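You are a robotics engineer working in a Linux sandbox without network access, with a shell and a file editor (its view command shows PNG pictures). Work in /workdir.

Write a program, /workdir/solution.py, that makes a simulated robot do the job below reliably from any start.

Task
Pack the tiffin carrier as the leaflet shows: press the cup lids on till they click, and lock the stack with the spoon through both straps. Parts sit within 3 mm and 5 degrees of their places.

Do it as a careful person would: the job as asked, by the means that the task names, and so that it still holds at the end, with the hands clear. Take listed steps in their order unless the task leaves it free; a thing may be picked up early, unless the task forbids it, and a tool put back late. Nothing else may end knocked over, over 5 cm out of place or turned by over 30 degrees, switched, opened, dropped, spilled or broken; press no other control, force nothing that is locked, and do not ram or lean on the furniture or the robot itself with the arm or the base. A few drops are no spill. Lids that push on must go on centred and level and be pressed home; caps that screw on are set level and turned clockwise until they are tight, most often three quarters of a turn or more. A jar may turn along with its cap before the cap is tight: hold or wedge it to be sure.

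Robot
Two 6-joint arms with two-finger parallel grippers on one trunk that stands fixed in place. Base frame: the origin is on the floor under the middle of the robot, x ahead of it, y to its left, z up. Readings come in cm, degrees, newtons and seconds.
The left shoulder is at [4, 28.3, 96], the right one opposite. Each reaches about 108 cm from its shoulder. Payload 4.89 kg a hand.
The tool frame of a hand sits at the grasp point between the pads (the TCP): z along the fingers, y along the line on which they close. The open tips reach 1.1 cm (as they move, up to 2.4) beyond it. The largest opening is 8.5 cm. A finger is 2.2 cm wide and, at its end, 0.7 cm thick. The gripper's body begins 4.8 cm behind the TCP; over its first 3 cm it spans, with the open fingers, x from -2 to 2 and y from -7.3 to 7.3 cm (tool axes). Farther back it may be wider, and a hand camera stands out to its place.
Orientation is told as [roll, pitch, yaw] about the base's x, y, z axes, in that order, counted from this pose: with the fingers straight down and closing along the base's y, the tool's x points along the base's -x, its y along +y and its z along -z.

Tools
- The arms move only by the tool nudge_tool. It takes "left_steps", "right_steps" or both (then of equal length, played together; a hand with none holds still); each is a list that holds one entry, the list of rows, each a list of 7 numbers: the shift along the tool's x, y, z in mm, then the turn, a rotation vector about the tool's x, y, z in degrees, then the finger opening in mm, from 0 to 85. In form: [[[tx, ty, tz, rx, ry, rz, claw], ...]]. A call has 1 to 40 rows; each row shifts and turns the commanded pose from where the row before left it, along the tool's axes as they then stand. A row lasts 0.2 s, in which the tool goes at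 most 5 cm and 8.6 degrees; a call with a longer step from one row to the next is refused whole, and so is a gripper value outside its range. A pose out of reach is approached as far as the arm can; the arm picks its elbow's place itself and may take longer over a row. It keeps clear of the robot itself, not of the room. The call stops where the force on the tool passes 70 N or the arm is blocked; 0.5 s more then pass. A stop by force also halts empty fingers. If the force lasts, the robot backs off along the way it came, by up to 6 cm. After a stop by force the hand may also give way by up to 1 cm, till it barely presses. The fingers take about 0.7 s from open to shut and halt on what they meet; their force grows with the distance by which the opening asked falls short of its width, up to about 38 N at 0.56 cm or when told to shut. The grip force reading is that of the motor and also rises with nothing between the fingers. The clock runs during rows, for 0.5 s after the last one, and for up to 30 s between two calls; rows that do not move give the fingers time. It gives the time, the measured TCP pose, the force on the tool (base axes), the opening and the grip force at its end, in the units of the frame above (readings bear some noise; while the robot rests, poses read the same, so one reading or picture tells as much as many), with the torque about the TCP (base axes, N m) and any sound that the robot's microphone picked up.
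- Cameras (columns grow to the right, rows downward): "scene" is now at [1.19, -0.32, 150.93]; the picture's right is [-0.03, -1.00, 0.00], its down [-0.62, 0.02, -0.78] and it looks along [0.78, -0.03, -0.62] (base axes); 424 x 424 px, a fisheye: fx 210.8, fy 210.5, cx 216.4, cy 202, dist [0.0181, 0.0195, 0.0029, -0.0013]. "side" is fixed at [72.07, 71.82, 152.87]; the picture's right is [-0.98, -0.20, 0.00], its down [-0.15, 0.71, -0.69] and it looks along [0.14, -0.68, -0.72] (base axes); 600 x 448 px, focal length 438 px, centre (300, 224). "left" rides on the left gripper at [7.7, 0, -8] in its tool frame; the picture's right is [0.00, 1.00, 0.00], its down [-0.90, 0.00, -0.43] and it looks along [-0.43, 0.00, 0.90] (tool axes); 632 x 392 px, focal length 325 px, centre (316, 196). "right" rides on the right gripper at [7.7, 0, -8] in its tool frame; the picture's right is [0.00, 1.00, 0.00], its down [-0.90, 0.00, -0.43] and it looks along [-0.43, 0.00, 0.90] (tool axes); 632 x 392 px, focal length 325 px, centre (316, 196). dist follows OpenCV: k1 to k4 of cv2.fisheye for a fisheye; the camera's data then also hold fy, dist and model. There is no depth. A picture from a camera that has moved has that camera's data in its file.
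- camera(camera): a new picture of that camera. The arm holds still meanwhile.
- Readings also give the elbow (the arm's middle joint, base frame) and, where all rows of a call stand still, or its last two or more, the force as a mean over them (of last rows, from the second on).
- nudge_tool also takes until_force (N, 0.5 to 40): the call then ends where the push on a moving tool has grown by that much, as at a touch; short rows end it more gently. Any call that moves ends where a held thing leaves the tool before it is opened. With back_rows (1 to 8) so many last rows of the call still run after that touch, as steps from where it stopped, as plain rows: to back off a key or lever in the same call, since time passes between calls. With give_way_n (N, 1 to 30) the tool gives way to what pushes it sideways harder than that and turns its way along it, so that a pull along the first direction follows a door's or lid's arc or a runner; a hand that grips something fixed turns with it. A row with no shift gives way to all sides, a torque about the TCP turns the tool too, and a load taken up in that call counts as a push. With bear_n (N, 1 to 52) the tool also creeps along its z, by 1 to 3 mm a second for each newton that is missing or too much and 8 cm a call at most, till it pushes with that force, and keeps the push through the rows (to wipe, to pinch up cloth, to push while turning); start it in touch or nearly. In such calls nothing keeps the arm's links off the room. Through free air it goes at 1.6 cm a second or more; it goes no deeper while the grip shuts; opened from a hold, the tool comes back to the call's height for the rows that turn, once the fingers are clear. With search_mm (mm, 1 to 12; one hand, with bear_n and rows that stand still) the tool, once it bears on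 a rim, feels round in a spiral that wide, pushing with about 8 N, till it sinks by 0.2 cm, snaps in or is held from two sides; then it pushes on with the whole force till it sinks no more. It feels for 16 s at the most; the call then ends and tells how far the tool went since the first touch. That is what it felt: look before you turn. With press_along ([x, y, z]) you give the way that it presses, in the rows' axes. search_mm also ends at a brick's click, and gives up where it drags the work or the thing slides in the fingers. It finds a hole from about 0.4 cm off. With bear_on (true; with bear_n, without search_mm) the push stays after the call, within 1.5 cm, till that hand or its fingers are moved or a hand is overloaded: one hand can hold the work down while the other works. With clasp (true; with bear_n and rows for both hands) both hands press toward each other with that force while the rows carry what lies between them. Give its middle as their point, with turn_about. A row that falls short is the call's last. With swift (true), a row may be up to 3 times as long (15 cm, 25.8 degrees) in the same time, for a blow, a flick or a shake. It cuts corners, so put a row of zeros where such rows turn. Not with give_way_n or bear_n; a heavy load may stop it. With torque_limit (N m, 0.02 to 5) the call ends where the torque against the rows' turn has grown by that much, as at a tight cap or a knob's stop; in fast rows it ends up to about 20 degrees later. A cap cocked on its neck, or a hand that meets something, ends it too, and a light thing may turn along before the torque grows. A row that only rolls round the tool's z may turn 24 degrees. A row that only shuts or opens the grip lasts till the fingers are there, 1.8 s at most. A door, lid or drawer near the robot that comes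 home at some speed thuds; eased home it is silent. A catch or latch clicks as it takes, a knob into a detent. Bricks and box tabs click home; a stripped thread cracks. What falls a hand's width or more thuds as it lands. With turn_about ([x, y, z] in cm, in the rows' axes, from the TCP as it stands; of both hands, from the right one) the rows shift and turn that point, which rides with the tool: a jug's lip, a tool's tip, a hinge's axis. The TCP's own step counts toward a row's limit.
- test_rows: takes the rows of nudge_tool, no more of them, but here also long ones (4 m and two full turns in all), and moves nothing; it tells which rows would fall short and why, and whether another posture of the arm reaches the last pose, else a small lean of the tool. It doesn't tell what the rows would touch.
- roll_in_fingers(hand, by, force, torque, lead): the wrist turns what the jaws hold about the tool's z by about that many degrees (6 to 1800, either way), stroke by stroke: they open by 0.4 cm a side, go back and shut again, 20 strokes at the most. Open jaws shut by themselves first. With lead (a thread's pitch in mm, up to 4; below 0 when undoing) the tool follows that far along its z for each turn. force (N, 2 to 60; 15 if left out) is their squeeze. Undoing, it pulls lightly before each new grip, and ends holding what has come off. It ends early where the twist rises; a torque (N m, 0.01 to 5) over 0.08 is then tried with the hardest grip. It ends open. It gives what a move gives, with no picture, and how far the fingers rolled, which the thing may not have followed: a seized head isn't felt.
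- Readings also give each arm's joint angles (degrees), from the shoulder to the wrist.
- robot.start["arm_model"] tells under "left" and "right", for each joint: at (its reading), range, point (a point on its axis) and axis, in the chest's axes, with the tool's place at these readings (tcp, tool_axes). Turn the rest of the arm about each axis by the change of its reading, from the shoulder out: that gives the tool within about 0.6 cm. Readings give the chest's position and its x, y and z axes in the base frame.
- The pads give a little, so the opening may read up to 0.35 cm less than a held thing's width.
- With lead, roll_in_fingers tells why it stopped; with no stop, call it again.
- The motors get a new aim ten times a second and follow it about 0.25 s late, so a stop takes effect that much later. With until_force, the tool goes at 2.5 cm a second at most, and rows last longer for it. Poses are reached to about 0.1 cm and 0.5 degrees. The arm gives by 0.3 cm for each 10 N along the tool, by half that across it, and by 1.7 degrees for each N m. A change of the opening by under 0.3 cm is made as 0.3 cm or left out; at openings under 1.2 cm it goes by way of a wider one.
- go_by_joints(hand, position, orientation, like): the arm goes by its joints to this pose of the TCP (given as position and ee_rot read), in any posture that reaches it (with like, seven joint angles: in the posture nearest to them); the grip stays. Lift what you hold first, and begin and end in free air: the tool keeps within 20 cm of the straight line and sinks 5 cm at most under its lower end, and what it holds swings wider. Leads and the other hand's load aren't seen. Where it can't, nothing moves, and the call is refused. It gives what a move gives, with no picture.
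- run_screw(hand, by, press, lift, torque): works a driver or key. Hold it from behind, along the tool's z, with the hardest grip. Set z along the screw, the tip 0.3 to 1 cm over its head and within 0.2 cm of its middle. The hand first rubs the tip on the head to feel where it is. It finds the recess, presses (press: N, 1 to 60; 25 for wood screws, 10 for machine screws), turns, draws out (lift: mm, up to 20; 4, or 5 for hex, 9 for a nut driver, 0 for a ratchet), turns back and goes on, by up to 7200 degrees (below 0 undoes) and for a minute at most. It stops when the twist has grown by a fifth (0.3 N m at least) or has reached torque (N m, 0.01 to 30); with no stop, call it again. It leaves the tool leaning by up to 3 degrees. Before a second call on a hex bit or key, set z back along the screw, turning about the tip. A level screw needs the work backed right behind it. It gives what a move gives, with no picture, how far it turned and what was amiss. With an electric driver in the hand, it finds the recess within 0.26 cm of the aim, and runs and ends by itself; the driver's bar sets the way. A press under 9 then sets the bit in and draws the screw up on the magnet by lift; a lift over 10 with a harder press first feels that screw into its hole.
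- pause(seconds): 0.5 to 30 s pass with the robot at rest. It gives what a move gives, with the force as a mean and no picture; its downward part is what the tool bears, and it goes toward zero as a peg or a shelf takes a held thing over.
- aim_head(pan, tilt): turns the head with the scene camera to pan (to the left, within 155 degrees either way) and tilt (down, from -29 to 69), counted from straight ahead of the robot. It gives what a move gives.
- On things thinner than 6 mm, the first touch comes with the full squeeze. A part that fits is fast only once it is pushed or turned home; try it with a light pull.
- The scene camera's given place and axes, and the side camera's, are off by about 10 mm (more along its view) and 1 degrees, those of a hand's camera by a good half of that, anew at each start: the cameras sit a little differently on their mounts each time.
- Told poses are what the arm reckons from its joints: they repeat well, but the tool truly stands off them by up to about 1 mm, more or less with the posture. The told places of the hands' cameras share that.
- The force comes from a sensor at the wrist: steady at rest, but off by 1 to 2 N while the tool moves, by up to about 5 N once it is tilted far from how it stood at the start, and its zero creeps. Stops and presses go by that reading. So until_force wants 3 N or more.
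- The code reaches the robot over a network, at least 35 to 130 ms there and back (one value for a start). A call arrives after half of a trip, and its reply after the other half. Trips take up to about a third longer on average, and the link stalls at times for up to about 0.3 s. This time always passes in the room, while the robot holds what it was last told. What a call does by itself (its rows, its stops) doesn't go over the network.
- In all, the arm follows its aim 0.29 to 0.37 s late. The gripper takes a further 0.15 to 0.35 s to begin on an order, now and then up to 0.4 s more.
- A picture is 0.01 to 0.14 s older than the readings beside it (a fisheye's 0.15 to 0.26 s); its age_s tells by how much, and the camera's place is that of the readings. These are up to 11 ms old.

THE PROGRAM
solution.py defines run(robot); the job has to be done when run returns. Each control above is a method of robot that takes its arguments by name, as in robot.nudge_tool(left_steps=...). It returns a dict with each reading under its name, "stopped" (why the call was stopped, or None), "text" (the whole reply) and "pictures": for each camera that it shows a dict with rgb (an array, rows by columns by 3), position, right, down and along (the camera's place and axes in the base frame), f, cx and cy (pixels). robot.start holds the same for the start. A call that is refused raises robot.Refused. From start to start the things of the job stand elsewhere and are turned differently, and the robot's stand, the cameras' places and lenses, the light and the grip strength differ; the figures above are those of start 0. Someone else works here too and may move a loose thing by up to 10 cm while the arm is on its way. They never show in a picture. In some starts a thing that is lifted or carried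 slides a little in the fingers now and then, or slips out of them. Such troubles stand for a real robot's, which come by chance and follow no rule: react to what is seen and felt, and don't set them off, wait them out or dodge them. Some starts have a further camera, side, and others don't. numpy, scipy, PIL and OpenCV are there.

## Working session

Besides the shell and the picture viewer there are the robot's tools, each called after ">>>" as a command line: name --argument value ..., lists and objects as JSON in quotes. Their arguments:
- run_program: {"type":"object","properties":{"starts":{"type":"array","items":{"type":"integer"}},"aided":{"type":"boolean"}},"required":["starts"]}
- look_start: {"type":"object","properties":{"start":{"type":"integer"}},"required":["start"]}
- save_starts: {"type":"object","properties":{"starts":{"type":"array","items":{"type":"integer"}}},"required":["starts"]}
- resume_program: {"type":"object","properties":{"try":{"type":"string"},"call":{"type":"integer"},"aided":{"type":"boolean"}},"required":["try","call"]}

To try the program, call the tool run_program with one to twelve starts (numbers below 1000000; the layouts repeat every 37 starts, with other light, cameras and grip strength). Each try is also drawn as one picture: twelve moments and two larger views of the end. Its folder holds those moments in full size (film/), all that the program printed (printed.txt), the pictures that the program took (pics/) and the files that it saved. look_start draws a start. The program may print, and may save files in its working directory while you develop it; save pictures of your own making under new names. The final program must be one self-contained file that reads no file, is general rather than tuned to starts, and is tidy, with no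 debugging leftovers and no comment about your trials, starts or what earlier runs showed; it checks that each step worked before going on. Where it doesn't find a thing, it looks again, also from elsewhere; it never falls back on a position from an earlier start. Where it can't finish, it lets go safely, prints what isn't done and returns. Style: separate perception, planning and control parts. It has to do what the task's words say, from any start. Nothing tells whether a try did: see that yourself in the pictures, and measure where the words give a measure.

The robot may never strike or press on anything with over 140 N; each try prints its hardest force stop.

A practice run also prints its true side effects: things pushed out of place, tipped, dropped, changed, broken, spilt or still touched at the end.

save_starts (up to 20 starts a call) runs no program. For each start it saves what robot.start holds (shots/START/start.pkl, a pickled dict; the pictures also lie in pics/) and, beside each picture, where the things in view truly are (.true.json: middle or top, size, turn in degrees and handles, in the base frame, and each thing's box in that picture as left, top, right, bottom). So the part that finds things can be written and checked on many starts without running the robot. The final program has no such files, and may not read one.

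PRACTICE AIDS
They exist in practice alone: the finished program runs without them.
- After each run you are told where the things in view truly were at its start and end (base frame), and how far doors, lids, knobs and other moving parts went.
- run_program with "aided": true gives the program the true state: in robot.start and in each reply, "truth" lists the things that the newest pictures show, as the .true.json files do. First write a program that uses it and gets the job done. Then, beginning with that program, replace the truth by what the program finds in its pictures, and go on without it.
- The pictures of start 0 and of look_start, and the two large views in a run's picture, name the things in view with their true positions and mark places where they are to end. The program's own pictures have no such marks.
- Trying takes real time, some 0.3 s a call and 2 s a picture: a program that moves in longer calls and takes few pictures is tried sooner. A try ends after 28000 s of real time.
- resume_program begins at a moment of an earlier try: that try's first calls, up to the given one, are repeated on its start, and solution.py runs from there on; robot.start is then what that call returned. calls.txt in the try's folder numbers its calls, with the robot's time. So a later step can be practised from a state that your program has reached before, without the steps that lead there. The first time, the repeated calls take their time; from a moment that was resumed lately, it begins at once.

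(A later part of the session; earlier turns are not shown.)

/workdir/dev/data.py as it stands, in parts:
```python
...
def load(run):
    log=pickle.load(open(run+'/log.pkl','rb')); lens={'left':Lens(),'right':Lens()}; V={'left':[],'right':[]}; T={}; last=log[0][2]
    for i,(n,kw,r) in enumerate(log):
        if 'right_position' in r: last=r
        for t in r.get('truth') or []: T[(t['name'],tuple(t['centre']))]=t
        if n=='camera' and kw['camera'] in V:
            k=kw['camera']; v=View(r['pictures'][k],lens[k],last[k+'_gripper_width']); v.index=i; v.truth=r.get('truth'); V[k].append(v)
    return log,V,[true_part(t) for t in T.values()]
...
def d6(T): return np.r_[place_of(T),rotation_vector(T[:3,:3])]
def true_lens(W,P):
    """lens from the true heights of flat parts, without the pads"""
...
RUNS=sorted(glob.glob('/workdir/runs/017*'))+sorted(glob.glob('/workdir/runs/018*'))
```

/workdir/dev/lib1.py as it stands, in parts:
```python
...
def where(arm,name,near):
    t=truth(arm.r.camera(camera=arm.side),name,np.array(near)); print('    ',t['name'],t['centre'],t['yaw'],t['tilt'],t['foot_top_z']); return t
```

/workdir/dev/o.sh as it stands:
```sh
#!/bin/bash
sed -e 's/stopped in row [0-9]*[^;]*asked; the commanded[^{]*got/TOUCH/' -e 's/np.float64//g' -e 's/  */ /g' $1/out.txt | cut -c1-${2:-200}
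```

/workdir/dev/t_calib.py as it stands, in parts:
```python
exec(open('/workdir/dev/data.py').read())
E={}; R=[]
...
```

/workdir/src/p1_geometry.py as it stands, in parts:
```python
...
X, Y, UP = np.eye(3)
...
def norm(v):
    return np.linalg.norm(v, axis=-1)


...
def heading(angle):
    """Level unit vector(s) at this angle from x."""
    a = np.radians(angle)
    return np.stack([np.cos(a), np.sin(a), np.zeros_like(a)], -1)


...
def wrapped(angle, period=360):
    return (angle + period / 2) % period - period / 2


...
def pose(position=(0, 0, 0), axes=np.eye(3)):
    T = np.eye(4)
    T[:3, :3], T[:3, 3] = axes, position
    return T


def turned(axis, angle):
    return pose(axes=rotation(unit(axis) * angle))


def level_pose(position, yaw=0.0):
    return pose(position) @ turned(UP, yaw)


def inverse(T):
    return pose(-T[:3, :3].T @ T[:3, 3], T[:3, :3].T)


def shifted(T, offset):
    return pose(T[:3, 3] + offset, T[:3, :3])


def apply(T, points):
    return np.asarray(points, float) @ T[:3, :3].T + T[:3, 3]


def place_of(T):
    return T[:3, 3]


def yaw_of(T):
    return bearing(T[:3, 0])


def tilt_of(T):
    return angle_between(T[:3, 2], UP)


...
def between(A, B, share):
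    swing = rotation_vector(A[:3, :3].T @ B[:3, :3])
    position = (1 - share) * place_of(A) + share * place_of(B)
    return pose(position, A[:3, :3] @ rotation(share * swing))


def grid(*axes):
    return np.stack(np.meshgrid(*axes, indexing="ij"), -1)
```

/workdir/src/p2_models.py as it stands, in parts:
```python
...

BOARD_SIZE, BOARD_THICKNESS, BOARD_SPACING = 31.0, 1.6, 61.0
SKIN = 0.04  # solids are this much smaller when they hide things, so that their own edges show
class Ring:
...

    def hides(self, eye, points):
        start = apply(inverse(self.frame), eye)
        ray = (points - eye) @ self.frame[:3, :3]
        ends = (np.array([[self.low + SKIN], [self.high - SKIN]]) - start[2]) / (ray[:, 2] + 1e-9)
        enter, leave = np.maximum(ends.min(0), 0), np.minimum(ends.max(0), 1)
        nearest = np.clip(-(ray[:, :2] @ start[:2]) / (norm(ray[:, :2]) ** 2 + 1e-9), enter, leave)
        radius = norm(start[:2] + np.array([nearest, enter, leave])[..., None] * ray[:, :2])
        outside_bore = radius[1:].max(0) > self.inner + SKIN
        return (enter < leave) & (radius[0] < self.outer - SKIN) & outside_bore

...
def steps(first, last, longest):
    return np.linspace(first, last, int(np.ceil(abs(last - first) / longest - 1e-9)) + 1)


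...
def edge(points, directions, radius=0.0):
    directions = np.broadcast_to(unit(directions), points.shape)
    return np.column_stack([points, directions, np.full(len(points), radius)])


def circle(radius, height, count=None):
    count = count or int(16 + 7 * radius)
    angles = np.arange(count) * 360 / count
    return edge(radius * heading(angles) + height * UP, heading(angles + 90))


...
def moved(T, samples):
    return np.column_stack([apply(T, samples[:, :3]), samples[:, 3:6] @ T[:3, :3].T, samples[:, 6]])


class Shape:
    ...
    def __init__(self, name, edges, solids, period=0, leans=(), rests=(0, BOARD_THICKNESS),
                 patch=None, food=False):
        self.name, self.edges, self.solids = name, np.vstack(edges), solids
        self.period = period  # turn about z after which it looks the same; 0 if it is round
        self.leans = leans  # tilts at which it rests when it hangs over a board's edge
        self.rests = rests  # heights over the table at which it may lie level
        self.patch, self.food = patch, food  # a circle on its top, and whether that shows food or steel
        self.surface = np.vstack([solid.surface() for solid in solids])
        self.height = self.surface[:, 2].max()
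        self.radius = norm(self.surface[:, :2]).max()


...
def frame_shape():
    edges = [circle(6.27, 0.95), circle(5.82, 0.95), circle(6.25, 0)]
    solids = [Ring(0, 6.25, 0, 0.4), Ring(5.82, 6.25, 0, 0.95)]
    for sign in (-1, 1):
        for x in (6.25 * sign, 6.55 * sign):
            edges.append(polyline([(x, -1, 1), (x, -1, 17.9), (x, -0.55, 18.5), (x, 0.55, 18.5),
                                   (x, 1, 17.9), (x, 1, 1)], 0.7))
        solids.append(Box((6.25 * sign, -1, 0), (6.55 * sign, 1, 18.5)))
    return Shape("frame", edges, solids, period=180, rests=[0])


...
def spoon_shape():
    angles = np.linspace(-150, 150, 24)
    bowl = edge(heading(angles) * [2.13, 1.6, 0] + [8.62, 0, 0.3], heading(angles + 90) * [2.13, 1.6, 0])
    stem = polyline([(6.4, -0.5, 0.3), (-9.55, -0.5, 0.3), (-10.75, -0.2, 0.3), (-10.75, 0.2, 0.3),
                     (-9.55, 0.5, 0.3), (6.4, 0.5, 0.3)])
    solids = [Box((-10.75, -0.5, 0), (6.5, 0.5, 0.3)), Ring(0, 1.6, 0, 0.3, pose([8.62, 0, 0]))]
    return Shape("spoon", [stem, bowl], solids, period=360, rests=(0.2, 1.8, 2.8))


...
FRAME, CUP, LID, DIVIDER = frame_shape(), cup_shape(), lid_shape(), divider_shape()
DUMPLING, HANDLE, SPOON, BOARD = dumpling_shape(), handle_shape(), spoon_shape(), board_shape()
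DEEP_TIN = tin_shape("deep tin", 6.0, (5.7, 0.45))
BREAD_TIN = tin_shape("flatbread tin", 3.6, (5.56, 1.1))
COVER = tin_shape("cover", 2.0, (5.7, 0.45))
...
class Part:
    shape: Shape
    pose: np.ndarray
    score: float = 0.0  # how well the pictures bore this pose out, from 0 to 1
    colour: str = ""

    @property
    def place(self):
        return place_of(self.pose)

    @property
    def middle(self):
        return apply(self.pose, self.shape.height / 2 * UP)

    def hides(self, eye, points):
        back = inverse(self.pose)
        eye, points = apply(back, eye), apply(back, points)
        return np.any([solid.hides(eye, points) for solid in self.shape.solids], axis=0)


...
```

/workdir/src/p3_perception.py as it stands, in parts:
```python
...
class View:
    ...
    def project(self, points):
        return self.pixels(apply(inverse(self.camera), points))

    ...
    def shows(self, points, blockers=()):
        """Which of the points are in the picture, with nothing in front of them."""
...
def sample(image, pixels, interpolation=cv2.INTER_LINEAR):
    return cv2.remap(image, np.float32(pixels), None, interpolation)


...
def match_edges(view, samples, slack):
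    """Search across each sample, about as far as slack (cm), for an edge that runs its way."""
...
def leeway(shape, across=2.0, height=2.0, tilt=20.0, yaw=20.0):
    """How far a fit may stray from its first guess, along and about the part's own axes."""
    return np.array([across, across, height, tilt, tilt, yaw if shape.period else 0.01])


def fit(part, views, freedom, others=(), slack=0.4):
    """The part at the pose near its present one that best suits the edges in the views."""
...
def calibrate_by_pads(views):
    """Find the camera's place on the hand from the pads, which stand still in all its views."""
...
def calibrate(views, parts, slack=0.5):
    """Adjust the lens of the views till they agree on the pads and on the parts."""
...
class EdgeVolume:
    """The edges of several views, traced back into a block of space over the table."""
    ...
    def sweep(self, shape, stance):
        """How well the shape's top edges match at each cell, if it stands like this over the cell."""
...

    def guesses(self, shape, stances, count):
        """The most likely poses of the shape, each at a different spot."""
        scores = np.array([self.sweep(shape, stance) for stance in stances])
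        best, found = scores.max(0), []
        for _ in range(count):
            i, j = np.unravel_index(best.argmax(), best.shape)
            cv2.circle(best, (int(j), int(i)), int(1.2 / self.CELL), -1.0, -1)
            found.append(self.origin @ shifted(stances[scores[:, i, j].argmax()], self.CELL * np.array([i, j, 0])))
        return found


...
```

View /workdir/start0/pics/000_side.png

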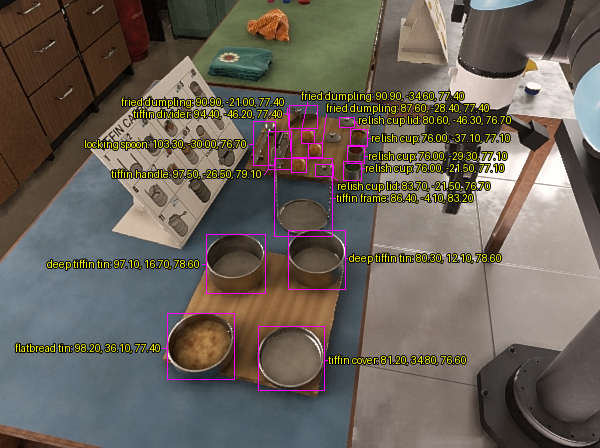

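```bash
cd /workdir; wc -l dev/e*.py; cat dev/e4.py | head -70; echo ------; cat dev/e5.py | head -60
```

```text
   30 dev/e1.py
   25 dev/e2.py
   19 dev/e3.py
   33 dev/e4.py
   30 dev/e5.py
   14 dev/e6.py
  151 total
def where(arm,name,near):
    t=truth(arm.r.camera(camera=arm.side),name,np.array(near)); print('    ',t['name'],t['centre'],t['yaw'],t['tilt'],t['foot_top_z']); return t
def main(robot):
    R=Arm(robot,'right');L=Arm(robot,'left'); R.claw=0
    fc=np.array([71.9,-3.15]); OB=np.r_[straps(fc,-90),ringp(fc,5.75,80.4)]
    for k,(cc,cup,off) in enumerate((([72.6,-21.4,77.8],[75.0,-3.2],0),([72.7,-29.2,77.8],[70.5,-.7],.2),([69.8,-48.3,77.8],[70.3,-5.8],.12))):
        cc=np.array(cc); G=tips_at(cc-[0,0,1.1],oriented(0,-10),1.3)
        if k: R.go(shifted(G,[0,0,24]),shifted(G,[0,0,3]),claw=35); R.go(G,until_force=5); R.grip(0); R.go(shifted(G,[0,0,24]))
        f=lambda yaw: pose(np.r_[cup,79.7],turn(UP,yaw))@pose(-cc)@G
        P=shifted(f(best_yaw(R,f,2.5,OB)),[off,0,0])
        R.go(shifted(P,[0,0,21]),shifted(P,[0,0,15])); R.go(shifted(P,[0,0,2]),until_force=5); R.go(shifted(P,[0,0,1.2]),still=2); tell(R,'lid')
        R.go(shifted(P,[0,0,-1.0]),until_force=4,step=0.2)
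        if k<2:
          for j in range(10):
            R.go(shifted(P,[0,0,0.15-0.15*j]),still=2)
            if R.F[2]>25 or 'heard' in R.last: break
        else: R.go(shifted(P,[0,0,-1.5]),until_force=28,step=0.1)
        R.grip(25); R.go(shifted(P,[0,0,3]),until_force=5); tell(R,'cup'); R.go(shifted(P,[0,0,21]),until_force=5)
    R.go(tool([55,-35,108]),claw=85)
    # tilted tin
    T=pose([85.6,11.8,78.3],turn([1,0,0],14))@pose([0,0,-3])
    g=tips_at([-5.95,0,3.5],oriented(90),0.3); G=T@g
    L.go(shifted(G,[0,0,14]),claw=30); L.go(shifted(G,[0,0,4]));L.pic();L.go(G,until_force=5); L.grip(0)
    L.go(shifted(G,[0,0,4]),step=1); H=pose([70,10,100.])@g; L.go(shifted(G,[0,0,24]),H); where(L,'deep tiffin tin',[70,10])
    R.go(cam_at(np.array([70,-14,99.]),[70,10,103])); R.pic(); R.go(tool([55,-35,108]))
    t=where(L,'deep tiffin tin',[70,10]); d=np.array(t['centre'])-[70,10,103]
    P=shifted(pose(np.r_[fc,80.0])@g,-d)
    L.go(shifted(P,[0,0,20]),shifted(P,[0,0,13.5]),still=2); L.pic()
    L.go(shifted(P,[0,0,1.5]),until_force=5); L.go(shifted(P,[0,0,-1]),until_force=5,step=0.2); L.still(); tell(L,'deep','frame')
    L.grip(20); L.go(shifted(L.cmd,[0,0,15])); L.go(tool([55,30,108]),claw=85); tell(L,'deep','frame')
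    for eye,tg in(([78,-22,92],[89,-26,77]),([80,-40,90],[90,-33,77]),([86,-48,86],[90,-33,77])):
        R.go(tool([70,-35,105]),cam_at(np.array(eye,float),tg),claw=85); R.pic()
    R.go(tool([70,-35,105]))
------
def main(robot):
    R=Arm(robot,'right');L=Arm(robot,'left')
    fc=np.array([72.0,-3.2]); OB=np.r_[straps(fc,-90),ringp(fc,5.75,85.9)]
    D=pose([83.92,-42.47,75.6],turn(UP,1)); g=tips_at([0,0,2.3],oriented(-1-30),1.2); G=D@g
    R.go(shifted(G,[0,0,3]),claw=30); R.pic(); R.go(G,until_force=5); R.grip(0); R.go(shifted(G,[0,0,22])); where(R,'tiffin divider',[84,-42])
    P=pose(np.r_[fc,80.4],turn(UP,30))@g
    R.go(shifted(P,[0,0,16])); R.go(shifted(P,[0,0,6.5]),still=2); where(R,'tiffin divider',fc); R.go(shifted(P,[0,0,-.7]),until_force=4,step=.3); R.grip(25); R.go(shifted(P,[0,0,16])); where(R,'tiffin divider',fc)
    for cc,b,claw in(([79.8,-20.8],180,0),([79.9,-27.6],60,37),([80,-34.4],-60,35)):
        cc=np.r_[cc,77.4]; G=tips_at(cc-[0,0,.6],oriented(0,-12),4)
        G=tips_at(cc-[0,0,.6],oriented(60,-12),4)
        R.go(shifted(G,[0,0,22]),shifted(G,[0,0,3.5]),claw=52); R.pic(); R.go(G,until_force=5); R.grip(claw); R.still(); R.go(shifted(G,[0,0,22])); where(R,'fried dumpling',cc)
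        P=tips_at(np.r_[fc,82.2-.6]+3.3*heading(b),oriented(b,-12),4); print(gap(P,4.5,OB))
        R.go(shifted(P,np.r_[0,0,17]-1.5*heading(b))); R.go(shifted(P,np.r_[0,0,7]-1*heading(b)),shifted(P,[0,0,3]),until_force=5); R.pic(); R.go(shifted(P,[0,0,-.6]),until_force=3,step=.2); where(R,'fried dumpling',P[:3,3])
        R.grip(46); R.still(); R.go(shifted(P,[0,0,3]),shifted(P,np.r_[0,0,7]-1*heading(b)),shifted(P,np.r_[0,0,17]-1.5*heading(b)),until_force=5); where(R,'fried dumpling',P[:3,3])
    tell(R,'dumpling','divider'); R.go(tool([55,-35,108]),claw=85)
    for name,c,h,depth,z in(('flatbread tin',[83.3,42],3.6,1.3,85.4),('tiffin cover',[65.5,41.8],2,.9,88.5)):
        g=tips_at([-5.92,0,h-depth],oriented(90),0.3); G=pose(np.r_[c,75.6])@g
        L.go(shifted(G,[0,0,22]),shifted(G,[0,0,3]),claw=20);L.pic(); L.go(G,until_force=5); L.grip(0); L.go(shifted(G,[0,0,4]),step=1)
        L.go(shifted(G,[0,0,24]),pose([70,10,101.])@g); t=where(L,name,[70,10]); d=np.array(t['centre'])-[70,10,101+h/2]
        R.go(cam_at(np.array([70,-14,100.]),[70,10,103])); R.pic(); R.go(tool([55,-35,108]))
        P=shifted(pose(np.r_[fc,z])@g,-d)
        L.go(shifted(P,[0,0,94-z]),still=2); L.pic()
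        L.go(shifted(P,[0,0,1.5]),until_force=5); L.go(shifted(P,[0,0,-1]),until_force=5,step=0.2)
        L.grip(15); L.go(shifted(L.cmd,[0,0,12])); tell(L,name,'frame'); L.go(tool([55,30,108]),claw=85)
    Hn=pose([86.5,-26.2,76.4],turn(UP,-89)); g=tips_at([0,0,3.7],oriented(180),1.6); G=Hn@g
    R.go(shifted(G,[0,0,24]),shifted(G,[0,0,3]),claw=35); R.pic(); R.go(G,until_force=5); R.grip(0); R.go(shifted(G,[0,0,22])); where(R,'tiffin handle',[86,-26])
    P=pose([71.9,-3.15,90.5],turn(UP,-90))@g
    R.go(shifted(P,[0,0,7]),shifted(P,[0,0,2.7]),still=2); where(R,'tiffin handle',fc); where(R,'tiffin frame',fc)
    R.go(shifted(P,[0,0,-.7]),until_force=5,step=.2); R.pic(); R.grip(35); R.go(shifted(R.cmd,[0,0,6])); tell(R,'handle','frame')
    R.go(cam_at(np.array([72,-22,96.]),[72,-5,93]),claw=85); R.pic(); R.go(tool([70,-35,105]))
```

```bash
cd /workdir; for r in 009 010 011 012 013 014; do echo == $r; cat runs/${r}_start6/printed.txt | tail -3 | cut -c1-300; done; bash dev/o.sh runs/011_start6 170 | tail -60
```

```text
== 009
== 010
== 011
== 012
== 013
== 014
 relish cup [75.0, -3.2, 76.4] 91.0 0 [74.9, 77.9]
 relish cup [70.5, -0.7, 76.4] 91.0 0 [74.9, 77.9]
 deep tiffin tin [85.6, 11.8, 78.3] -179.0 14 [73.8, 82.7]
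 relish cup [70.3, -5.8, 76.4] 33.0 0 [74.9, 77.9]
 relish cup lid [72.6, -21.4, 76.7] 91.0 0 [75.6, 77.8]
 relish cup lid [72.7, -29.2, 76.7] 91.0 0 [75.6, 77.8]
[33] go right cmd [ 72.17 -21.4 82.11] [ 0. -10. 0.] at [72.29, -21.46, 82.1] [-0.2, -10.1, 0.1] F [-0.6 0.1 0.3] M [-0.01, -0.09, -0.01] w 3.49 0.0 
 relish cup lid [72.6, -21.4, 76.7] 91.0 0 [75.6, 77.8]
 relish cup lid [72.7, -29.2, 76.7] 91.0 0 [75.6, 77.8]
[35] go right cmd [ 72.17 -21.4 79.11] [ 0. -10. 0.] at [72.26, -21.39, 79.12] [-0.2, -10.1, 0.1] F [-0.4 0.2 0.8] M [-0.02, -0.06, -0.03] w 3.49 0.0 
[36] grip right cmd [ 72.26 -21.39 79.12] [ -0.2 -10.1 0.1] at [72.27, -21.42, 79.12] [0.1, -10.1, 0.0] F [-0.49 0.41 1.14] M [-0.08, -0.02, -0.04] w 1.41 31.5 
[37] go right cmd [ 72.17 -21.4 103.11] [ 0. -10. 0.] at [72.23, -21.51, 103.11] [0.1, -10.0, 0.0] F [-0.3 0.8 0.2] M [-0.1, -0.04, -0.06] w 1.41 31.7 
 relish cup lid [72.6, -21.5, 100.7] 91.0 0 [99.6, 101.8]
 relish cup lid [72.7, -29.2, 76.7] 91.0 0 [75.6, 77.8]
[39] go right cmd [ 59.57 -10. 103.31] [ 0. -10. 0.] at [59.62, -10.12, 103.41] [0.1, -10.1, 0.0] F [-0.3 0.3 -0.3] M [-0.02, -0.07, -0.04] w 1.41 31.4 
[40] go left cmd [ 60. 1.32 105.03] [ 0. -61.9 -90. ] at [59.96, 1.41, 104.99] [0.0, -62.1, -89.8] F [-0.2 -2. -0.7] M [0.09, 0.06, 0.03] w 8.48 0.1 
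 relish cup lid [60.0, -10.1, 101.0] 91.0 0 [99.9, 102.1]
 relish cup lid [72.7, -29.2, 76.7] 91.0 0 [75.6, 77.8]
[42] go left cmd [ 60. -4.98 105.87] [ -0. -72.1 -90. ] at [60.01, -4.91, 105.88] [0.5, -72.0, -90.3] F [ 0.3 -1.9 -0.7] M [-0.01, 0.08, -0.05] w 8.48 0.2 
 relish cup lid [60.0, -10.1, 101.0] 91.0 0 [99.8, 102.1]
 relish cup lid [72.7, -29.2, 76.7] 91.0 0 [75.6, 77.8]
[44] go left cmd [ 60. 1.32 105.03] [ 0. -61.9 -90. ] at [59.99, 1.42, 104.95] [0.5, -62.3, -90.6] F [ 0.2 -2.5 -0.5] M [0.14, 0.07, -0.02] w 8.48 0.0 
[45] go left cmd [ 55. 30. 108.] [0. 0. 0.] at [54.96, 30.05, 108.0] [0.0, -0.1, -0.2] F [-0.1 -0.8 -0.3] M [0.14, -0.03, 0.01] w 8.48 0.1 
[46] go right cmd [74.57 -3.2 84.41] [ 0. -10. 0.] at [74.75, -3.2, 86.11] [0.0, -9.8, 0.4] F [-0.06 0.51 26.64] M [-0.49, 0.36, -0.16] w 1.41 31.7 
 relish cup [75.1, -3.2, 76.4] 91.0 0 [74.9, 77.9]
 relish cup [70.5, -0.7, 76.4] 91.0 0 [74.9, 77.9]
 relish cup [70.4, -5.9, 76.4] 33.0 0 [74.9, 77.9]
 relish cup lid [75.1, -3.2, 83.7] 91.0 0 [82.5, 84.8]
 relish cup lid [72.7, -29.2, 76.7] 91.0 0 [75.6, 77.8]
[48] go right cmd [74.57 -3.2 79.91] [ 0. -10. 0.] at [74.75, -3.22, 86.1] [-0.1, -9.6, 0.4] F [0.1 1.4 1.3] M [-0.23, -0.01, -0.03] w 1.41 32.5 TOUCH {'stopped in row 1 
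[49] still right cmd [74.75 -3.22 86.1 ] [-0.1 -9.6 0.4] at [74.67, -3.28, 86.1] [-0.1, -9.8, 0.0] F [ 1.48 -0.16 1.7 ] M [-0.13, 0.12, 0.04] w 1.41 31.6 
 relish cup [75.1, -3.3, 76.5] 91.0 0 [75.0, 78.0]
 relish cup [70.5, -0.8, 76.5] 91.0 0 [75.0, 78.0]
 relish cup [70.4, -6.0, 76.5] 32.0 0 [75.0, 78.0]
 relish cup lid [75.0, -3.3, 83.7] 91.0 0 [82.6, 84.8]
 relish cup lid [72.7, -29.2, 76.7] 91.0 0 [75.6, 77.8]
[51] go right cmd [74.75 -3.22 85.95] [-0.1 -9.6 0.4] at [74.7, -3.29, 86.08] [-0.1, -9.6, -0.1] F [2.47 0.21 4.28] M [-0.11, 0.27, 0.03] w 1.41 32.1 
[52] go right cmd [74.75 -3.22 85.8 ] [-0.1 -9.6 0.4] at [74.7, -3.28, 86.08] [-0.1, -9.6, -0.1] F [ 1.46 -2.4 6.83] M [-0.18, 0.26, 0.04] w 1.41 31.4 
[53] go right cmd [74.75 -3.22 85.65] [-0.1 -9.6 0.4] at [74.7, -3.28, 86.08] [-0.1, -9.7, -0.1] F [ 0.58 -0.51 10.33] M [-0.25, 0.32, 0.01] w 1.41 32.1 
[54] go right cmd [74.75 -3.22 85.5 ] [-0.1 -9.6 0.4] at [74.71, -3.28, 86.08] [-0.1, -9.7, -0.1] F [ 0.3 -3.15 12.36] M [-0.15, 0.38, 0.02] w 1.41 32.0 
[55] go right cmd [74.71 -3.28 85.93] [-0.1 -9.7 -0.1] at [74.71, -3.28, 86.08] [-0.1, -9.7, -0.1] F [-0.6 -1.12 15.73] M [-0.27, 0.41, 0.03] w 1.41 32.1 
[56] go right cmd [74.71 -3.28 85.78] [-0.1 -9.7 -0.1] at [74.72, -3.27, 86.08] [-0.1, -9.7, -0.1] F [-0.85 -3.75 17.85] M [-0.24, 0.36, 0.06] w 1.41 31.7 
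[57] go right cmd [74.71 -3.28 85.63] [-0.1 -9.7 -0.1] at [74.71, -3.27, 86.08] [-0.1, -9.7, -0.1] F [ 1.64 -3.08 20.88] M [-0.15, 0.49, 0.07] w 1.41 32.0 
[58] go right cmd [74.71 -3.28 85.48] [-0.1 -9.7 -0.1] at [74.71, -3.27, 86.08] [-0.1, -9.7, -0.1] F [ 1.32 -0.79 22.74] M [-0.13, 0.55, 0.01] w 1.41 32.0 
 relish cup [75.0, -3.3, 76.4] 91.0 0 [74.9, 77.9]
 relish cup [70.5, -0.7, 76.4] 91.0 0 [74.9, 77.9]
 relish cup [70.4, -6.0, 76.4] 32.0 0 [74.9, 77.9]
 relish cup lid [75.1, -3.3, 83.7] 91.0 0 [82.5, 84.8]
 relish cup lid [72.7, -29.2, 76.7] 91.0 0 [75.6, 77.8]
[60] go right cmd [74.71 -3.27 86.88] [-0.1 -9.7 -0.1] at [74.7, -3.27, 86.08] [-0.1, -9.7, -0.1] F [ 3.34 0.58 10.44] M [-0.18, 0.43, 0.03] w 1.41 31.6 
[61] grip right cmd [74.7 -3.27 86.08] [-0.1 -9.7 -0.1] at [74.7, -3.27, 86.06] [-0.1, -9.7, -0.1] F [-0.07 0.67 -0.42] M [-0.03, -0.02, -0.02] w 1.41 0.1 
[62] go right cmd [ 74.7 -3.27 105.08] [-0.1 -9.7 -0.1] at [74.6, -3.35, 104.51] [0.4, -10.0, -0.2] F [-0.3 0.9 -5.4] M [-0.1, -0.22, -0.05] w 1.41 0.1 
 tiffin frame [71.9, -3.3, 101.7] -90.0 1 [92.3, 111.0]
 deep tiffin tin [72.0, -3.3, 95.9] 149.0 1 [92.8, 98.9]
 relish cup [75.0, -3.3, 94.9] 91.0 1 [93.3, 96.4]
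 relish cup [70.5, -0.7, 94.9] 91.0 1 [93.3, 96.4]
 deep tiffin tin [85.6, 11.8, 78.3] -179.0 14 [73.8, 82.7]
 relish cup [70.3, -5.9, 94.8] 32.0 1 [93.3, 96.4]
 relish cup lid [75.0, -3.3, 102.1] 91.0 1 [100.9, 103.2]
 relish cup lid [72.7, -29.2, 76.7] 91.0 0 [75.6, 77.8]
```

```bash
cd /workdir; cat dev/e3.py; bash dev/o.sh runs/011_start6 150 | head -36 | cut -c1-150
```

```text
def press(R,P,off=(0,0,0)):
    P=shifted(P,off)
    R.go(shifted(P,[0,0,2]),until_force=5); R.go(shifted(P,[0,0,1.2]),still=2); tell(R,'lid')
    R.go(shifted(P,[0,0,-1.0]),until_force=4,step=0.2); R.still(); tell(R,'lid')
    for k in range(9):
        R.go(shifted(P,[0,0,0.3-0.15*k]),still=2)
        if R.F[2]>25: break
    R.grip(25); R.go(shifted(P,[0,0,2]),until_force=5); tell(R,'cup')
def main(robot):
    R=Arm(robot,'right');L=Arm(robot,'left'); R.claw=0
    cc=np.array([72.6,-21.4,77.8]); G=tips_at(cc-[0,0,1.1],oriented(0,-10),1.3)
    def placed(c,yaw): return pose(np.r_[c,77.9+1.7],turn(UP,yaw))@pose(-cc)@G
    P=placed([75.0,-3.2],-70)
    R.go(shifted(P,[0,0,21])); press(R,P); R.go(shifted(P,[0,0,21]),until_force=5)
    cc=np.array([72.7,-29.2,77.8]); G=tips_at(cc-[0,0,1.1],oriented(0,-12),1.3)
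    R.go(shifted(G,[0,0,24]),shifted(G,[0,0,3]),claw=35); R.go(G,until_force=5); R.grip(0); R.go(shifted(G,[0,0,24]))
    P=placed([70.5,-0.7],100)
    R.go(shifted(P,[0,0,21])); press(R,P,[0.2,0,0]); R.go(shifted(P,[0,0,21]),until_force=5)
    R.go(tool([62,-42,103]),claw=35); tell(R,'lid')
[1] go right cmd [ 65.24 -29.72 83.41] [ -0. 13. -60.] at [65.1, -29.62, 83.34] [-0.4, 13.2, -60.0] F [ 0.3 -0.3 -0.2] M [0.06, 0.05, 0.03] w 6.24 0.0
 relish cup [75.0, -3.2, 76.4] 91.0 0 [74.9, 77.9]
 relish cup [65.0, -29.3, 77.1] 91.0 0 [75.6, 78.6]
 relish cup [70.7, -38.1, 77.1] 33.0 0 [75.6, 78.6]
 relish cup lid [72.6, -21.4, 76.7] 91.0 0 [75.6, 77.8]
 relish cup lid [72.7, -29.2, 76.7] 91.0 0 [75.6, 77.8]
[3] go right cmd [ 65.24 -29.72 79.41] [ -0. 13. -60.] at [65.14, -29.62, 79.41] [-0.3, 13.1, -60.0] F [ 0.2 0. -0.1] M [0.02, 0.03, 0.04] w 6.24 0.0 
[4] grip right cmd [ 65.14 -29.62 79.41] [ -0.3 13.1 -60. ] at [65.13, -29.62, 79.43] [-0.3, 13.1, -60.5] F [ 0.25 -0.03 -0.35] M [0.13, 0.1, 0.02] w 
[5] go right cmd [ 65.24 -29.72 101.41] [ -0. 13. -60.] at [65.18, -29.81, 101.34] [0.0, 12.9, -60.0] F [ 0.4 -0.2 -1.8] M [0.07, 0.09, 0.01] w 4.68 3
 relish cup [75.0, -3.2, 76.4] 91.0 0 [74.9, 77.9]
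 relish cup [65.0, -29.5, 99.0] 91.0 0 [97.5, 100.6]
 relish cup [70.7, -38.1, 77.1] 33.0 0 [75.6, 78.6]
 relish cup lid [72.6, -21.4, 76.7] 91.0 0 [75.6, 77.8]
 relish cup lid [72.7, -29.2, 76.7] 91.0 0 [75.6, 77.8]
[7] go right cmd [71.84 -3.1 99.71] [ -0. 13. -60.] at [71.96, -3.31, 99.78] [0.1, 12.9, -60.0] F [ 0.1 -0.2 -1.7] M [0.07, 0.01, 0.0] w 4.68 30.8 
[8] go right cmd [70.59 -0.94 82.21] [ -0. 13. -60.] at [70.67, -1.06, 82.22] [0.0, 12.9, -59.9] F [-0.1 -0.2 -1.6] M [0.07, 0.0, 0.02] w 4.68 31.5 
[10] go right cmd [70.59 -0.94 77.91] [ -0. 13. -60.] at [70.67, -0.93, 78.79] [0.1, 13.2, -60.3] F [ 0.7 -0.2 0. ] M [0.05, 0.07, 0.03] w 4.68 31.7 T
[11] still right cmd [70.67 -0.93 78.79] [ 0.1 13.2 -60.3] at [70.67, -0.93, 78.79] [0.1, 13.2, -60.3] F [ 0.31 -0.27 -0.12] M [0.03, 0.05, 0.03] w 4.
 tiffin frame [71.9, -3.1, 83.2] -90.0 0 [74.0, 92.5]
 deep tiffin tin [71.9, -3.2, 77.4] 150.0 0 [74.4, 80.4]
 relish cup [75.0, -3.2, 76.4] 91.0 0 [74.9, 77.9]
 relish cup [70.5, -0.7, 76.5] 91.0 0 [74.9, 78.0]
 deep tiffin tin [85.6, 11.8, 78.3] -179.0 14 [73.8, 82.7]
 relish cup [70.7, -38.1, 77.1] 33.0 0 [75.6, 78.6]
 relish cup lid [72.6, -21.4, 76.7] 91.0 0 [75.6, 77.8]
 relish cup lid [72.7, -29.2, 76.7] 91.0 0 [75.6, 77.8]
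[13] grip right cmd [70.67 -0.93 78.79] [ 0.1 13.2 -60.3] at [70.67, -0.93, 78.79] [0.1, 13.2, -60.3] F [ 0.17 -0.28 -0.24] M [0.07, 0.05, 0.03] w 5.4
[14] still right cmd [70.67 -0.93 78.79] [ 0.1 13.2 -60.3] at [70.66, -0.93, 78.79] [0.1, 13.2, -60.3] F [ 0.14 -0.25 -0.25] M [0.05, 0.0, 0.02] w 5.4
[15] go right cmd [71.92 -3.1 98.79] [ 0.1 13.2 -60.3] at [71.86, -3.14, 98.83] [0.2, 13.2, -60.3] F [ 0.2 0.1 -0.9] M [0.04, 0.03, -0.01] w 5.4 0.0 
 tiffin frame [71.9, -3.1, 83.2] -90.0 0 [74.0, 92.5]
 deep tiffin tin [71.9, -3.2, 77.4] 150.0 0 [74.4, 80.4]
 relish cup [75.0, -3.2, 76.4] 91.0 0 [74.9, 77.9]
 relish cup [70.5, -0.7, 76.4] 91.0 0 [74.9, 77.9]
 deep tiffin tin [85.6, 11.8, 78.3] -179.0 14 [73.8, 82.7]
 relish cup [70.7, -38.1, 77.1] 33.0 0 [75.6, 78.6]
 relish cup lid [72.6, -21.4, 76.7] 91.0 0 [75.6, 77.8]
```

```bash
cd /workdir; python3 - <<'E'
s=open('src/p3_perception.py').read()
a=s.index('    def guesses(self, shape, stances, count):')
s=s[:a]+'''    def guesses(self, shape, stances, count, known):
        """The most likely poses of the shape, each at a different spot and none on a known part."""
        scores = np.array([self.sweep(shape, stance) for stance in stances])
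        best, found = scores.max(0), []
        for part in known:
            plan = apply(inverse(self.origin) @ part.pose, part.shape.surface)[:, 1::-1] / self.CELL
            cv2.fillConvexPoly(best, cv2.convexHull(np.int32(plan)), -1.0)
        for _ in range(count):
            i, j = np.unravel_index(best.argmax(), best.shape)
            cv2.circle(best, (int(j), int(i)), int(1.2 / self.CELL), -1.0, -1)
            stance = stances[scores[:, i, j].argmax()]
            found.append(self.origin @ shifted(stance, self.CELL * np.array([i, j, 0])))
        return found


def stances_of(shape):
    """The ways in which the shape may lie level, and those in which it may hang over an edge."""
    yaws = np.arange(0, shape.period, 50 / shape.radius) if shape.period else [0]
    level = [level_pose(height * UP, yaw) for height in shape.rests for yaw in yaws]
    leaning = []
    for lean, way, yaw in itertools.product(shape.leans, range(0, 360, 45), yaws):
        T = turned(heading(way), lean) @ turned(UP, yaw)
        leaning.append(shifted(T, -apply(T, shape.surface)[:, 2].min() * UP))
    return level, leaning


def lowest(part):
    return apply(part.pose, part.shape.surface)[:, 2].min()


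def overlap(a, b):
    """The share of the smaller part's plan that the other part covers."""
    plans = [set(map(tuple, np.round(part.surface[:, :2]))) for part in (a, b)]
    return len(plans[0] & plans[1]) / min(map(len, plans))


def patch_colour(part, views):
    """The colour of the part's top, or None if no view shows it."""
    points = apply(part.pose, part.shape.patch[:, :3])
    colours = np.vstack([sample(view.rgb, view.project(points)[None])[0][view.shows(points, [part])]
                         for view in views])
    return np.median(colours, axis=0) + 4 if len(colours) else None


def looks_right(part, views):
    """Food must be coloured and steel must be grey."""
    colour = None if part.shape.patch is None else patch_colour(part, views)
    if colour is None:
        return True
    saturation = np.log(colour.max() / colour.min())
    return saturation > 0.5 if part.shape.food else saturation < 0.5


def refined(shape, guess, views, known):
    """The part that a rough guess leads to."""
    def support(T):
        return sum(match_edges(view, moved(T, shape.edges), 0.3).quality.sum() for view in views)

    part = Part(shape, guess)
    if shape.doubts:
        part = fit(part, views, leeway(shape, tilt=0.01), known, slack=0.5)
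        part.pose = max((part.pose @ doubt for doubt in shape.doubts), key=support)
    return fit(part, views, leeway(shape), known, slack=0.5)


def find_parts(wanted, views, centre, half_size, known=(), tolerance=0.5):
    """Look for the wanted shapes within half_size of centre, a pose on the table top.

    The plain cases are taken first; what is missing then is sought in the space that is left.
    """
    volume = EdgeVolume(views, centre, half_size, 9)
    found, missing = [], list(wanted)
    for thorough, least in ((False, 0.55), (True, 0.35)):
        candidates = []
        for shape in dict.fromkeys(missing):
            count = missing.count(shape) + (7 if thorough else 3)
            for stances in filter(None, stances_of(shape)[:1 + thorough]):
                for guess in volume.guesses(shape, stances, count, [*known, *found]):
                    part = refined(shape, guess, views, [*known, *found])
                    hovering = min(abs(lowest(part) - place_of(centre)[2] - np.array([0, *shape.rests])))
                    if part.score > least and hovering < tolerance and looks_right(part, views):
                        candidates.append(part)
        for part in sorted(candidates, key=lambda part: (part.shape is DUMPLING, -part.score)):
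            if part.shape in missing and all(overlap(part, other) < 0.3 for other in [*known, *found]):
                found.append(part)
                missing.remove(part.shape)
    return found


def colours_at(picture, points):
    """What any camera's picture shows at these points, and whether they are in the picture."""
    axes = np.array([picture[key] for key in ("right", "down", "along")]).T
    local = (points - picture["position"]) @ axes
    if "dist" in picture:
        radius = norm(local[..., :2]) + 1e-9
        angle = np.arctan2(radius, local[..., 2])
        scale = angle * np.polyval([*picture["dist"][::-1], 1], angle ** 2) / radius
    else:
        scale = 1 / np.maximum(local[..., 2], 1e-3)
    focal = np.array([picture["f"], picture.get("fy", picture["f"])])
    pixels = focal * scale[..., None] * local[..., :2] + [picture["cx"] - 0.5, picture["cy"] - 0.5]
    inside = (pixels >= 0) & (pixels < np.array(picture["rgb"].shape[1::-1]) - 1)
    return sample(np.float32(picture["rgb"]), pixels), inside.all(-1) & (local[..., 2] > 0)


def warmth_at(pictures, points):
    """From -1 for blue to 1 for the colour of wood."""
    total, count = 0.0, 0.0
    for picture in pictures:
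        rgb, seen = colours_at(picture, points)
        total += seen * np.clip(2 * np.log((rgb[..., 0] + 8) / (rgb[..., 2] + 8)), -1, 1)
        count += seen
    return np.float32(total / np.maximum(count, 1))


def best_match(pictures, poses, span, pattern):
    """The score and the pose, within span of one of the poses, at which a warmth pattern fits best."""
    spans = [np.arange(-span - size // 2, span + size // 2 + 1) for size in pattern.shape]
    cells, results = grid(*spans, [0])[:, :, 0], []
    for T in poses:
        scores = cv2.matchTemplate(warmth_at(pictures, apply(T, cells)), np.float32(pattern), cv2.TM_CCORR)
        i, j = np.unravel_index(scores.argmax(), scores.shape)
        results.append((scores.max() / abs(pattern).sum(), T @ pose([i - span, j - span, 0])))
    return max(results, key=lambda result: result[0])


def find_boards(pictures):
    """The two wooden boards, right one first, as parts with a score."""
    x, y = np.moveaxis(abs(grid(np.arange(-19, 20), np.arange(-54, 55))), -1, 0)
    pair = np.where(np.maximum(x, abs(y - BOARD_SPACING / 2)) <= BOARD_SIZE / 2, 1.0, -1.0)
    single = np.where(np.maximum(x, y) <= BOARD_SIZE / 2, 0.6, -1.0)[:, 35:-35]
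    ahead = pose([80, 0, TABLE_HEIGHT + BOARD_THICKNESS])
    _, middle = best_match(pictures, [turned(UP, yaw) @ ahead for yaw in range(-90, 91, 3)], 45, pair)
    boards = []
    for offset in (-BOARD_SPACING / 2, BOARD_SPACING / 2):
        poses = [middle @ level_pose(offset * Y, yaw) for yaw in range(-12, 13)]
        score, top = best_match(pictures, poses, 7, single)
        boards.append(Part(BOARD, shifted(top, -BOARD_THICKNESS * UP), score))
    return boards
'''
open('src/p3_perception.py','w').write(s)
s=open('src/p2_models.py').read()
s=s.replace('BOARD_SIZE, BOARD_THICKNESS, BOARD_SPACING = 31.0, 1.6, 61.0','TABLE_HEIGHT = 74.0\nBOARD_SIZE, BOARD_THICKNESS, BOARD_SPACING = 31.0, 1.6, 61.0')
s=s.replace('''                 patch=None, food=False):''','''                 patch=None, food=False, doubts=()):''')
s=s.replace('''        self.surface = np.vstack([solid''','''        self.doubts = doubts  # moves that hardly change how it looks from afar
        self.surface = np.vstack([solid''')
s=s.replace('''period=180, rests=[0])''','''period=180, rests=[0],
                 doubts=[turned(UP, angle) for angle in range(0, 180, 4)])''')
s=s.replace('''period=360, rests=(0.2, 1.8, 2.8))''','''period=360, rests=(0.2, 1.8, 2.8),
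                 doubts=[level_pose(shift * X, yaw) for shift in steps(-6, 6, 0.5) for yaw in (0, 180)])''')
s=s.replace('''    def hides(self, eye, points):
        back =''','''    @property
    def surface(self):
        return apply(self.pose, self.shape.surface)

    def hides(self, eye, points):
        back =''')
open('src/p2_models.py','w').write(s)
E
cat > dev/t_find.py <<'E'
exec(open('/workdir/dev/data.py').read())
SMALL=[CUP]*3+[LID]*3+[DUMPLING]*3+[DIVIDER,HANDLE,SPOON]; TINS=[DEEP_TIN]*2+[BREAD_TIN,COVER]
E={}
runs=RUNS[int(sys.argv[1])::2] if len(sys.argv)<3 else [r for r in RUNS if r.split('start')[1] in sys.argv[2:]]
for run in runs:
    log,V,P=load(run); B=find_boards([p for k,p in log[0][2]['pictures'].items() if k!='side']); T=between(B[0].pose,B[1].pose,.5)
    for W in V.values():
        if W: calibrate_by_pads(W)
    allv=sorted(V['left']+V['right'],key=lambda v:v.index); out=[]; t=time.time(); F=[]
    for W,b,half,shapes in ((allv[:8],B[0],32,SMALL),(allv[8:16],B[1],36,TINS)):
        c=b.pose
        calibrate(W,find_parts([s for s in shapes if s in(CUP,HANDLE,*TINS)],W,c,half,tolerance=1.5))
        f=find_parts(shapes,W,c,half); calibrate(W,[p for p in f if p.shape is not DUMPLING],.2); F+=[fit(p,W,leeway(p.shape),[q for q in f if q is not p],.2) for p in f]
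        nb=fit(b,W,leeway(BOARD,height=.01,tilt=.01),f,slack=1.5); out.append(f'{nb.score:.2f} {d6(inverse(b.pose)@nb.pose)[[0,1,5]]}')
    W=allv[6:8]+allv[14:16]; f=find_parts([FRAME],W,T,26); F+=f
    s=''
    for p in P:
        m=[q for q in F if q.shape is p.shape and norm(q.middle[:2]-p.centre[:2])<2]
        if not m: s+=f' MISS {p.shape.name} {p.tilt}'; continue
        q=m[0]; F.remove(q); e=[*(q.place-p.place),tilt_of(q.pose)-p.tilt,wrapped(yaw_of(q.pose)-yaw_of(p.pose),p.shape.period or .001),q.score]
        if p.shape.patch is not None: c=patch_colour(q,allv); e+=[np.log(c.max()/c.min())]
        if p.tilt<3: E.setdefault(p.shape.name,[]).append(e)
        else: s+=f' [{p.shape.name[:4]} {p.tilt} {tilt_of(q.pose):.0f} {q.score:.2f}]'
    print(run[18:],s,'| extra',[(q.shape.name,round(float(q.score),2),round(tilt_of(q.pose))) for q in F],'| ',out,'%.0fs'%(time.time()-t))
for k,e in E.items(): e=np.array(e); print(k[:8].ljust(8),e.mean(0),e.std(0),'min',e.min(0)[5:],'max',e.max(0)[5:])
E
export OMP_NUM_THREADS=1; (python3 dev/t_find.py 0 > /tmp/a0 2>&1 & python3 dev/t_find.py 1 > /tmp/a1 2>&1; wait); cat /tmp/a0 /tmp/a1
```

```text
start0  | extra [('lid', 0.62, 0)] |  ['0.51 [ 0.7  -0.45 -0.9 ]', '0.45 [-0.9  -1.28  2.2 ]'] 12s
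start22  [cove 15 15 0.66] [divi 22 21 0.45] [dump 141 1 0.66] [cup 32 34 0.56] | extra [('lid', 0.57, 0)] |  ['0.40 [ 0.79 -0.49 -0.01]', '0.47 [0.17 1.29 0.98]'] 13s
start11  [flat 15 15 0.66] [divi 17 16 0.58] | extra [('lid', 0.65, 0)] |  ['0.53 [0.75 0.44 0.03]', '0.54 [ 0.95  0.46 -3.15]'] 10s
start18  [cove 15 15 0.65] [lid 51 52 0.45] | extra [('lid', 0.56, 0)] |  ['0.27 [ 0.97 -0.43  0.98]', '0.39 [-0.07  0.56 -1.  ]'] 13s
start21  [divi 20 20 0.50] | extra [('lid', 0.6, 1)] |  ['0.50 [ 0.73 -0.47  0.08]', '0.33 [-1.02  0.04  4.48]'] 14s
start4  [cove 15 16 0.66] [lid 38 38 0.50] | extra [('lid', 0.64, 0)] |  ['0.20 [ 0.86  0.06 -0.85]', '0.58 [-0.03  1.48 -1.25]'] 14s
start6  [deep 14 15 0.66] | extra [('lid', 0.62, 1)] |  ['0.32 [ 0.81 -0.87  0.06]', '0.34 [-0.21 -0.17 -2.23]'] 12s
start8  [cup 36 37 0.50] | extra [('lid', 0.65, 1)] |  ['0.31 [-0.3   0.03  1.07]', '0.48 [-0.15  0.79  0.17]'] 10s
frame    [-0.05  0.   -0.04  0.3  -0.04  0.59] [0.03 0.11 0.15 0.09 0.33 0.05] min [0.53] max [0.65]
deep tin [-0.08 -0.    0.14  0.72  0.    0.68  0.19] [0.07 0.12 0.16 0.35 0.   0.02 0.06] min [0.64 0.1 ] max [0.73 0.27]
cover    [-0.02 -0.07  0.14  0.62  0.    0.66  0.18] [0.08 0.09 0.09 0.29 0.   0.02 0.08] min [0.64 0.07] max [0.7  0.27]
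flatbrea [-0.01 -0.05  0.12  0.32 -0.    0.69  0.72] [0.09 0.12 0.16 0.16 0.   0.05 0.06] min [0.59 0.64] max [0.75 0.82]
cup      [ 0.01  0.02 -0.08  0.49 -0.    0.68  1.03] [0.04 0.07 0.06 0.3  0.   0.05 0.29] min [0.59 0.6 ] max [0.79 1.52]
divider  [ 0.01  0.01 -0.21  0.9   0.02  0.56] [0.05 0.07 0.07 0.32 0.33 0.03] min [0.51] max [0.6]
dumpling [ 0.01  0.01 -0.06  0.43 -0.    0.58  1.01] [0.05 0.08 0.12 0.21 0.   0.06 0.07] min [0.42 0.89] max [0.7  1.14]
handle   [ 0.03  0.02 -0.03  0.45 -0.01  0.75] [0.04 0.07 0.08 0.15 0.15 0.04] min [0.68] max [0.83]
spoon    [ 0.04  0.11 -0.13  3.29 -0.14  0.75] [0.04 0.06 0.09 2.59 0.12 0.05] min [0.7] max [0.84]
lid      [ 0.02  0.01 -0.08  0.4   0.    0.63  0.17] [0.03 0.06 0.07 0.18 0.   0.04 0.07] min [0.57 0.06] max [0.7 0.3]
start1  | extra [('lid', 0.62, 1)] |  ['0.54 [-0.38  0.2   0.28]', '0.43 [ 0.73 -0.16 -0.61]'] 10s
start10  [divi 24 23 0.61] [lid 38 39 0.48] | extra [('lid', 0.61, 0)] |  ['0.50 [-0.28 -0.49 -2.92]', '0.53 [0.13 0.92 0.92]'] 11s
start12  [flat 17 16 0.59] [divi 23 23 0.65] | extra [('lid', 0.64, 0)] |  ['0.25 [-0.67 -0.59  0.37]', '0.27 [ 0.33 -0.02 -1.4 ]'] 13s
start2  [divi 21 20 0.61] | extra [('lid', 0.65, 1)] |  ['0.50 [ 0.65 -0.5   0.04]', '0.50 [0.17 1.19 0.39]'] 9s
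start3  [flat 17 17 0.63] | extra [('lid', 0.64, 0)] |  ['0.54 [-0.36 -0.07 -1.85]', '0.41 [ 0.04 -0.01  0.  ]'] 12s
start5  | extra [('lid', 0.47, 43)] |  ['0.45 [-0.27 -0.12  0.34]', '0.43 [-0.14  0.8   1.9 ]'] 13s
start7  [lid 53 53 0.49] | extra [('lid', 0.51, 36)] |  ['0.26 [-0.1  -0.03  0.24]', '0.47 [-0.21  0.58  0.47]'] 10s
frame    [ 0.03 -0.02 -0.01  0.19 -0.1   0.59] [0.05 0.08 0.1  0.1  0.41 0.04] min [0.52] max [0.65]
deep tin [ 0.03 -0.    0.15  0.73  0.    0.65  0.21] [0.06 0.11 0.05 0.25 0.   0.03 0.06] min [0.58 0.06] max [0.69 0.33]
cover    [ 0.11 -0.07  0.09  0.47 -0.    0.64  0.18] [0.06 0.16 0.06 0.24 0.   0.03 0.06] min [0.59 0.06] max [0.69 0.26]
flatbrea [ 0.08 -0.06  0.15  0.4  -0.    0.66  0.71] [0.04 0.15 0.03 0.11 0.   0.05 0.04] min [0.6  0.64] max [0.74 0.75]
cup      [-0.04 -0.02 -0.08  0.56  0.    0.72  1.  ] [0.06 0.07 0.04 0.3  0.   0.02 0.26] min [0.66 0.62] max [0.76 1.4 ]
divider  [-0.01 -0.06 -0.14  0.7  -0.1   0.61] [0.07 0.08 0.07 0.1  0.28 0.02] min [0.58] max [0.64]
dumpling [-0.03 -0.02 -0.03  0.35  0.    0.62  1.05] [0.07 0.1  0.1  0.13 0.   0.04 0.08] min [0.54 0.93] max [0.68 1.23]
handle   [ 0.   -0.01 -0.    0.69  0.14  0.77] [0.07 0.11 0.05 0.17 0.12 0.02] min [0.73] max [0.8]
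spoon    [ 0.    0.09 -0.1   2.05  0.04  0.79] [0.04 0.11 0.06 1.01 0.14 0.02] min [0.75] max [0.81]
lid      [-0.   -0.02 -0.09  0.52  0.    0.66  0.17] [0.05 0.11 0.04 0.19 0.   0.02 0.06] min [0.62 0.04] max [0.68 0.3 ]
```

```bash
cd /workdir; cat > /tmp/b.py <<'E'
exec(open('/workdir/dev/data.py').read())
ims=[]
for run in ['runs/018_start4','runs/018_start7']:
    log,V,P=load(run); B=find_boards([p for k,p in log[0][2]['pictures'].items() if k!='side'])
    for side,b in zip(('right','left'),B):
        W=V[side]; true_lens(W,P)
        nb=fit(b,W,leeway(BOARD,height=.01,tilt=.01),P,slack=1.5)
        # rectified mean image
        cells=grid(np.arange(-20,20,.1),np.arange(-20,20,.1),[1.6])[:,:,0]; pts=apply(nb.pose,cells)
        A=np.array([sample(v.rgb,v.project(pts)) for v in W[:6]]); M=np.array([sample(v.free,v.project(pts),cv2.INTER_NEAREST) for v in W[:6]])
        im=(A*M[...,None]).sum(0)/np.maximum(M.sum(0),1)[...,None]; im=np.uint8(np.clip(im*1.4,0,255))[:,:,::-1].copy()
        for a in(45,355):
            for t in range(45,356,10): cv2.circle(im,(a,t),1,(0,255,0),-1); cv2.circle(im,(t,a),1,(0,255,0),-1)
        ims.append(im[::-1,::-1])
cv2.imwrite('pics/b.png',np.hstack(ims))
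E
python3 /tmp/b.py
```

```text
(no output)
```

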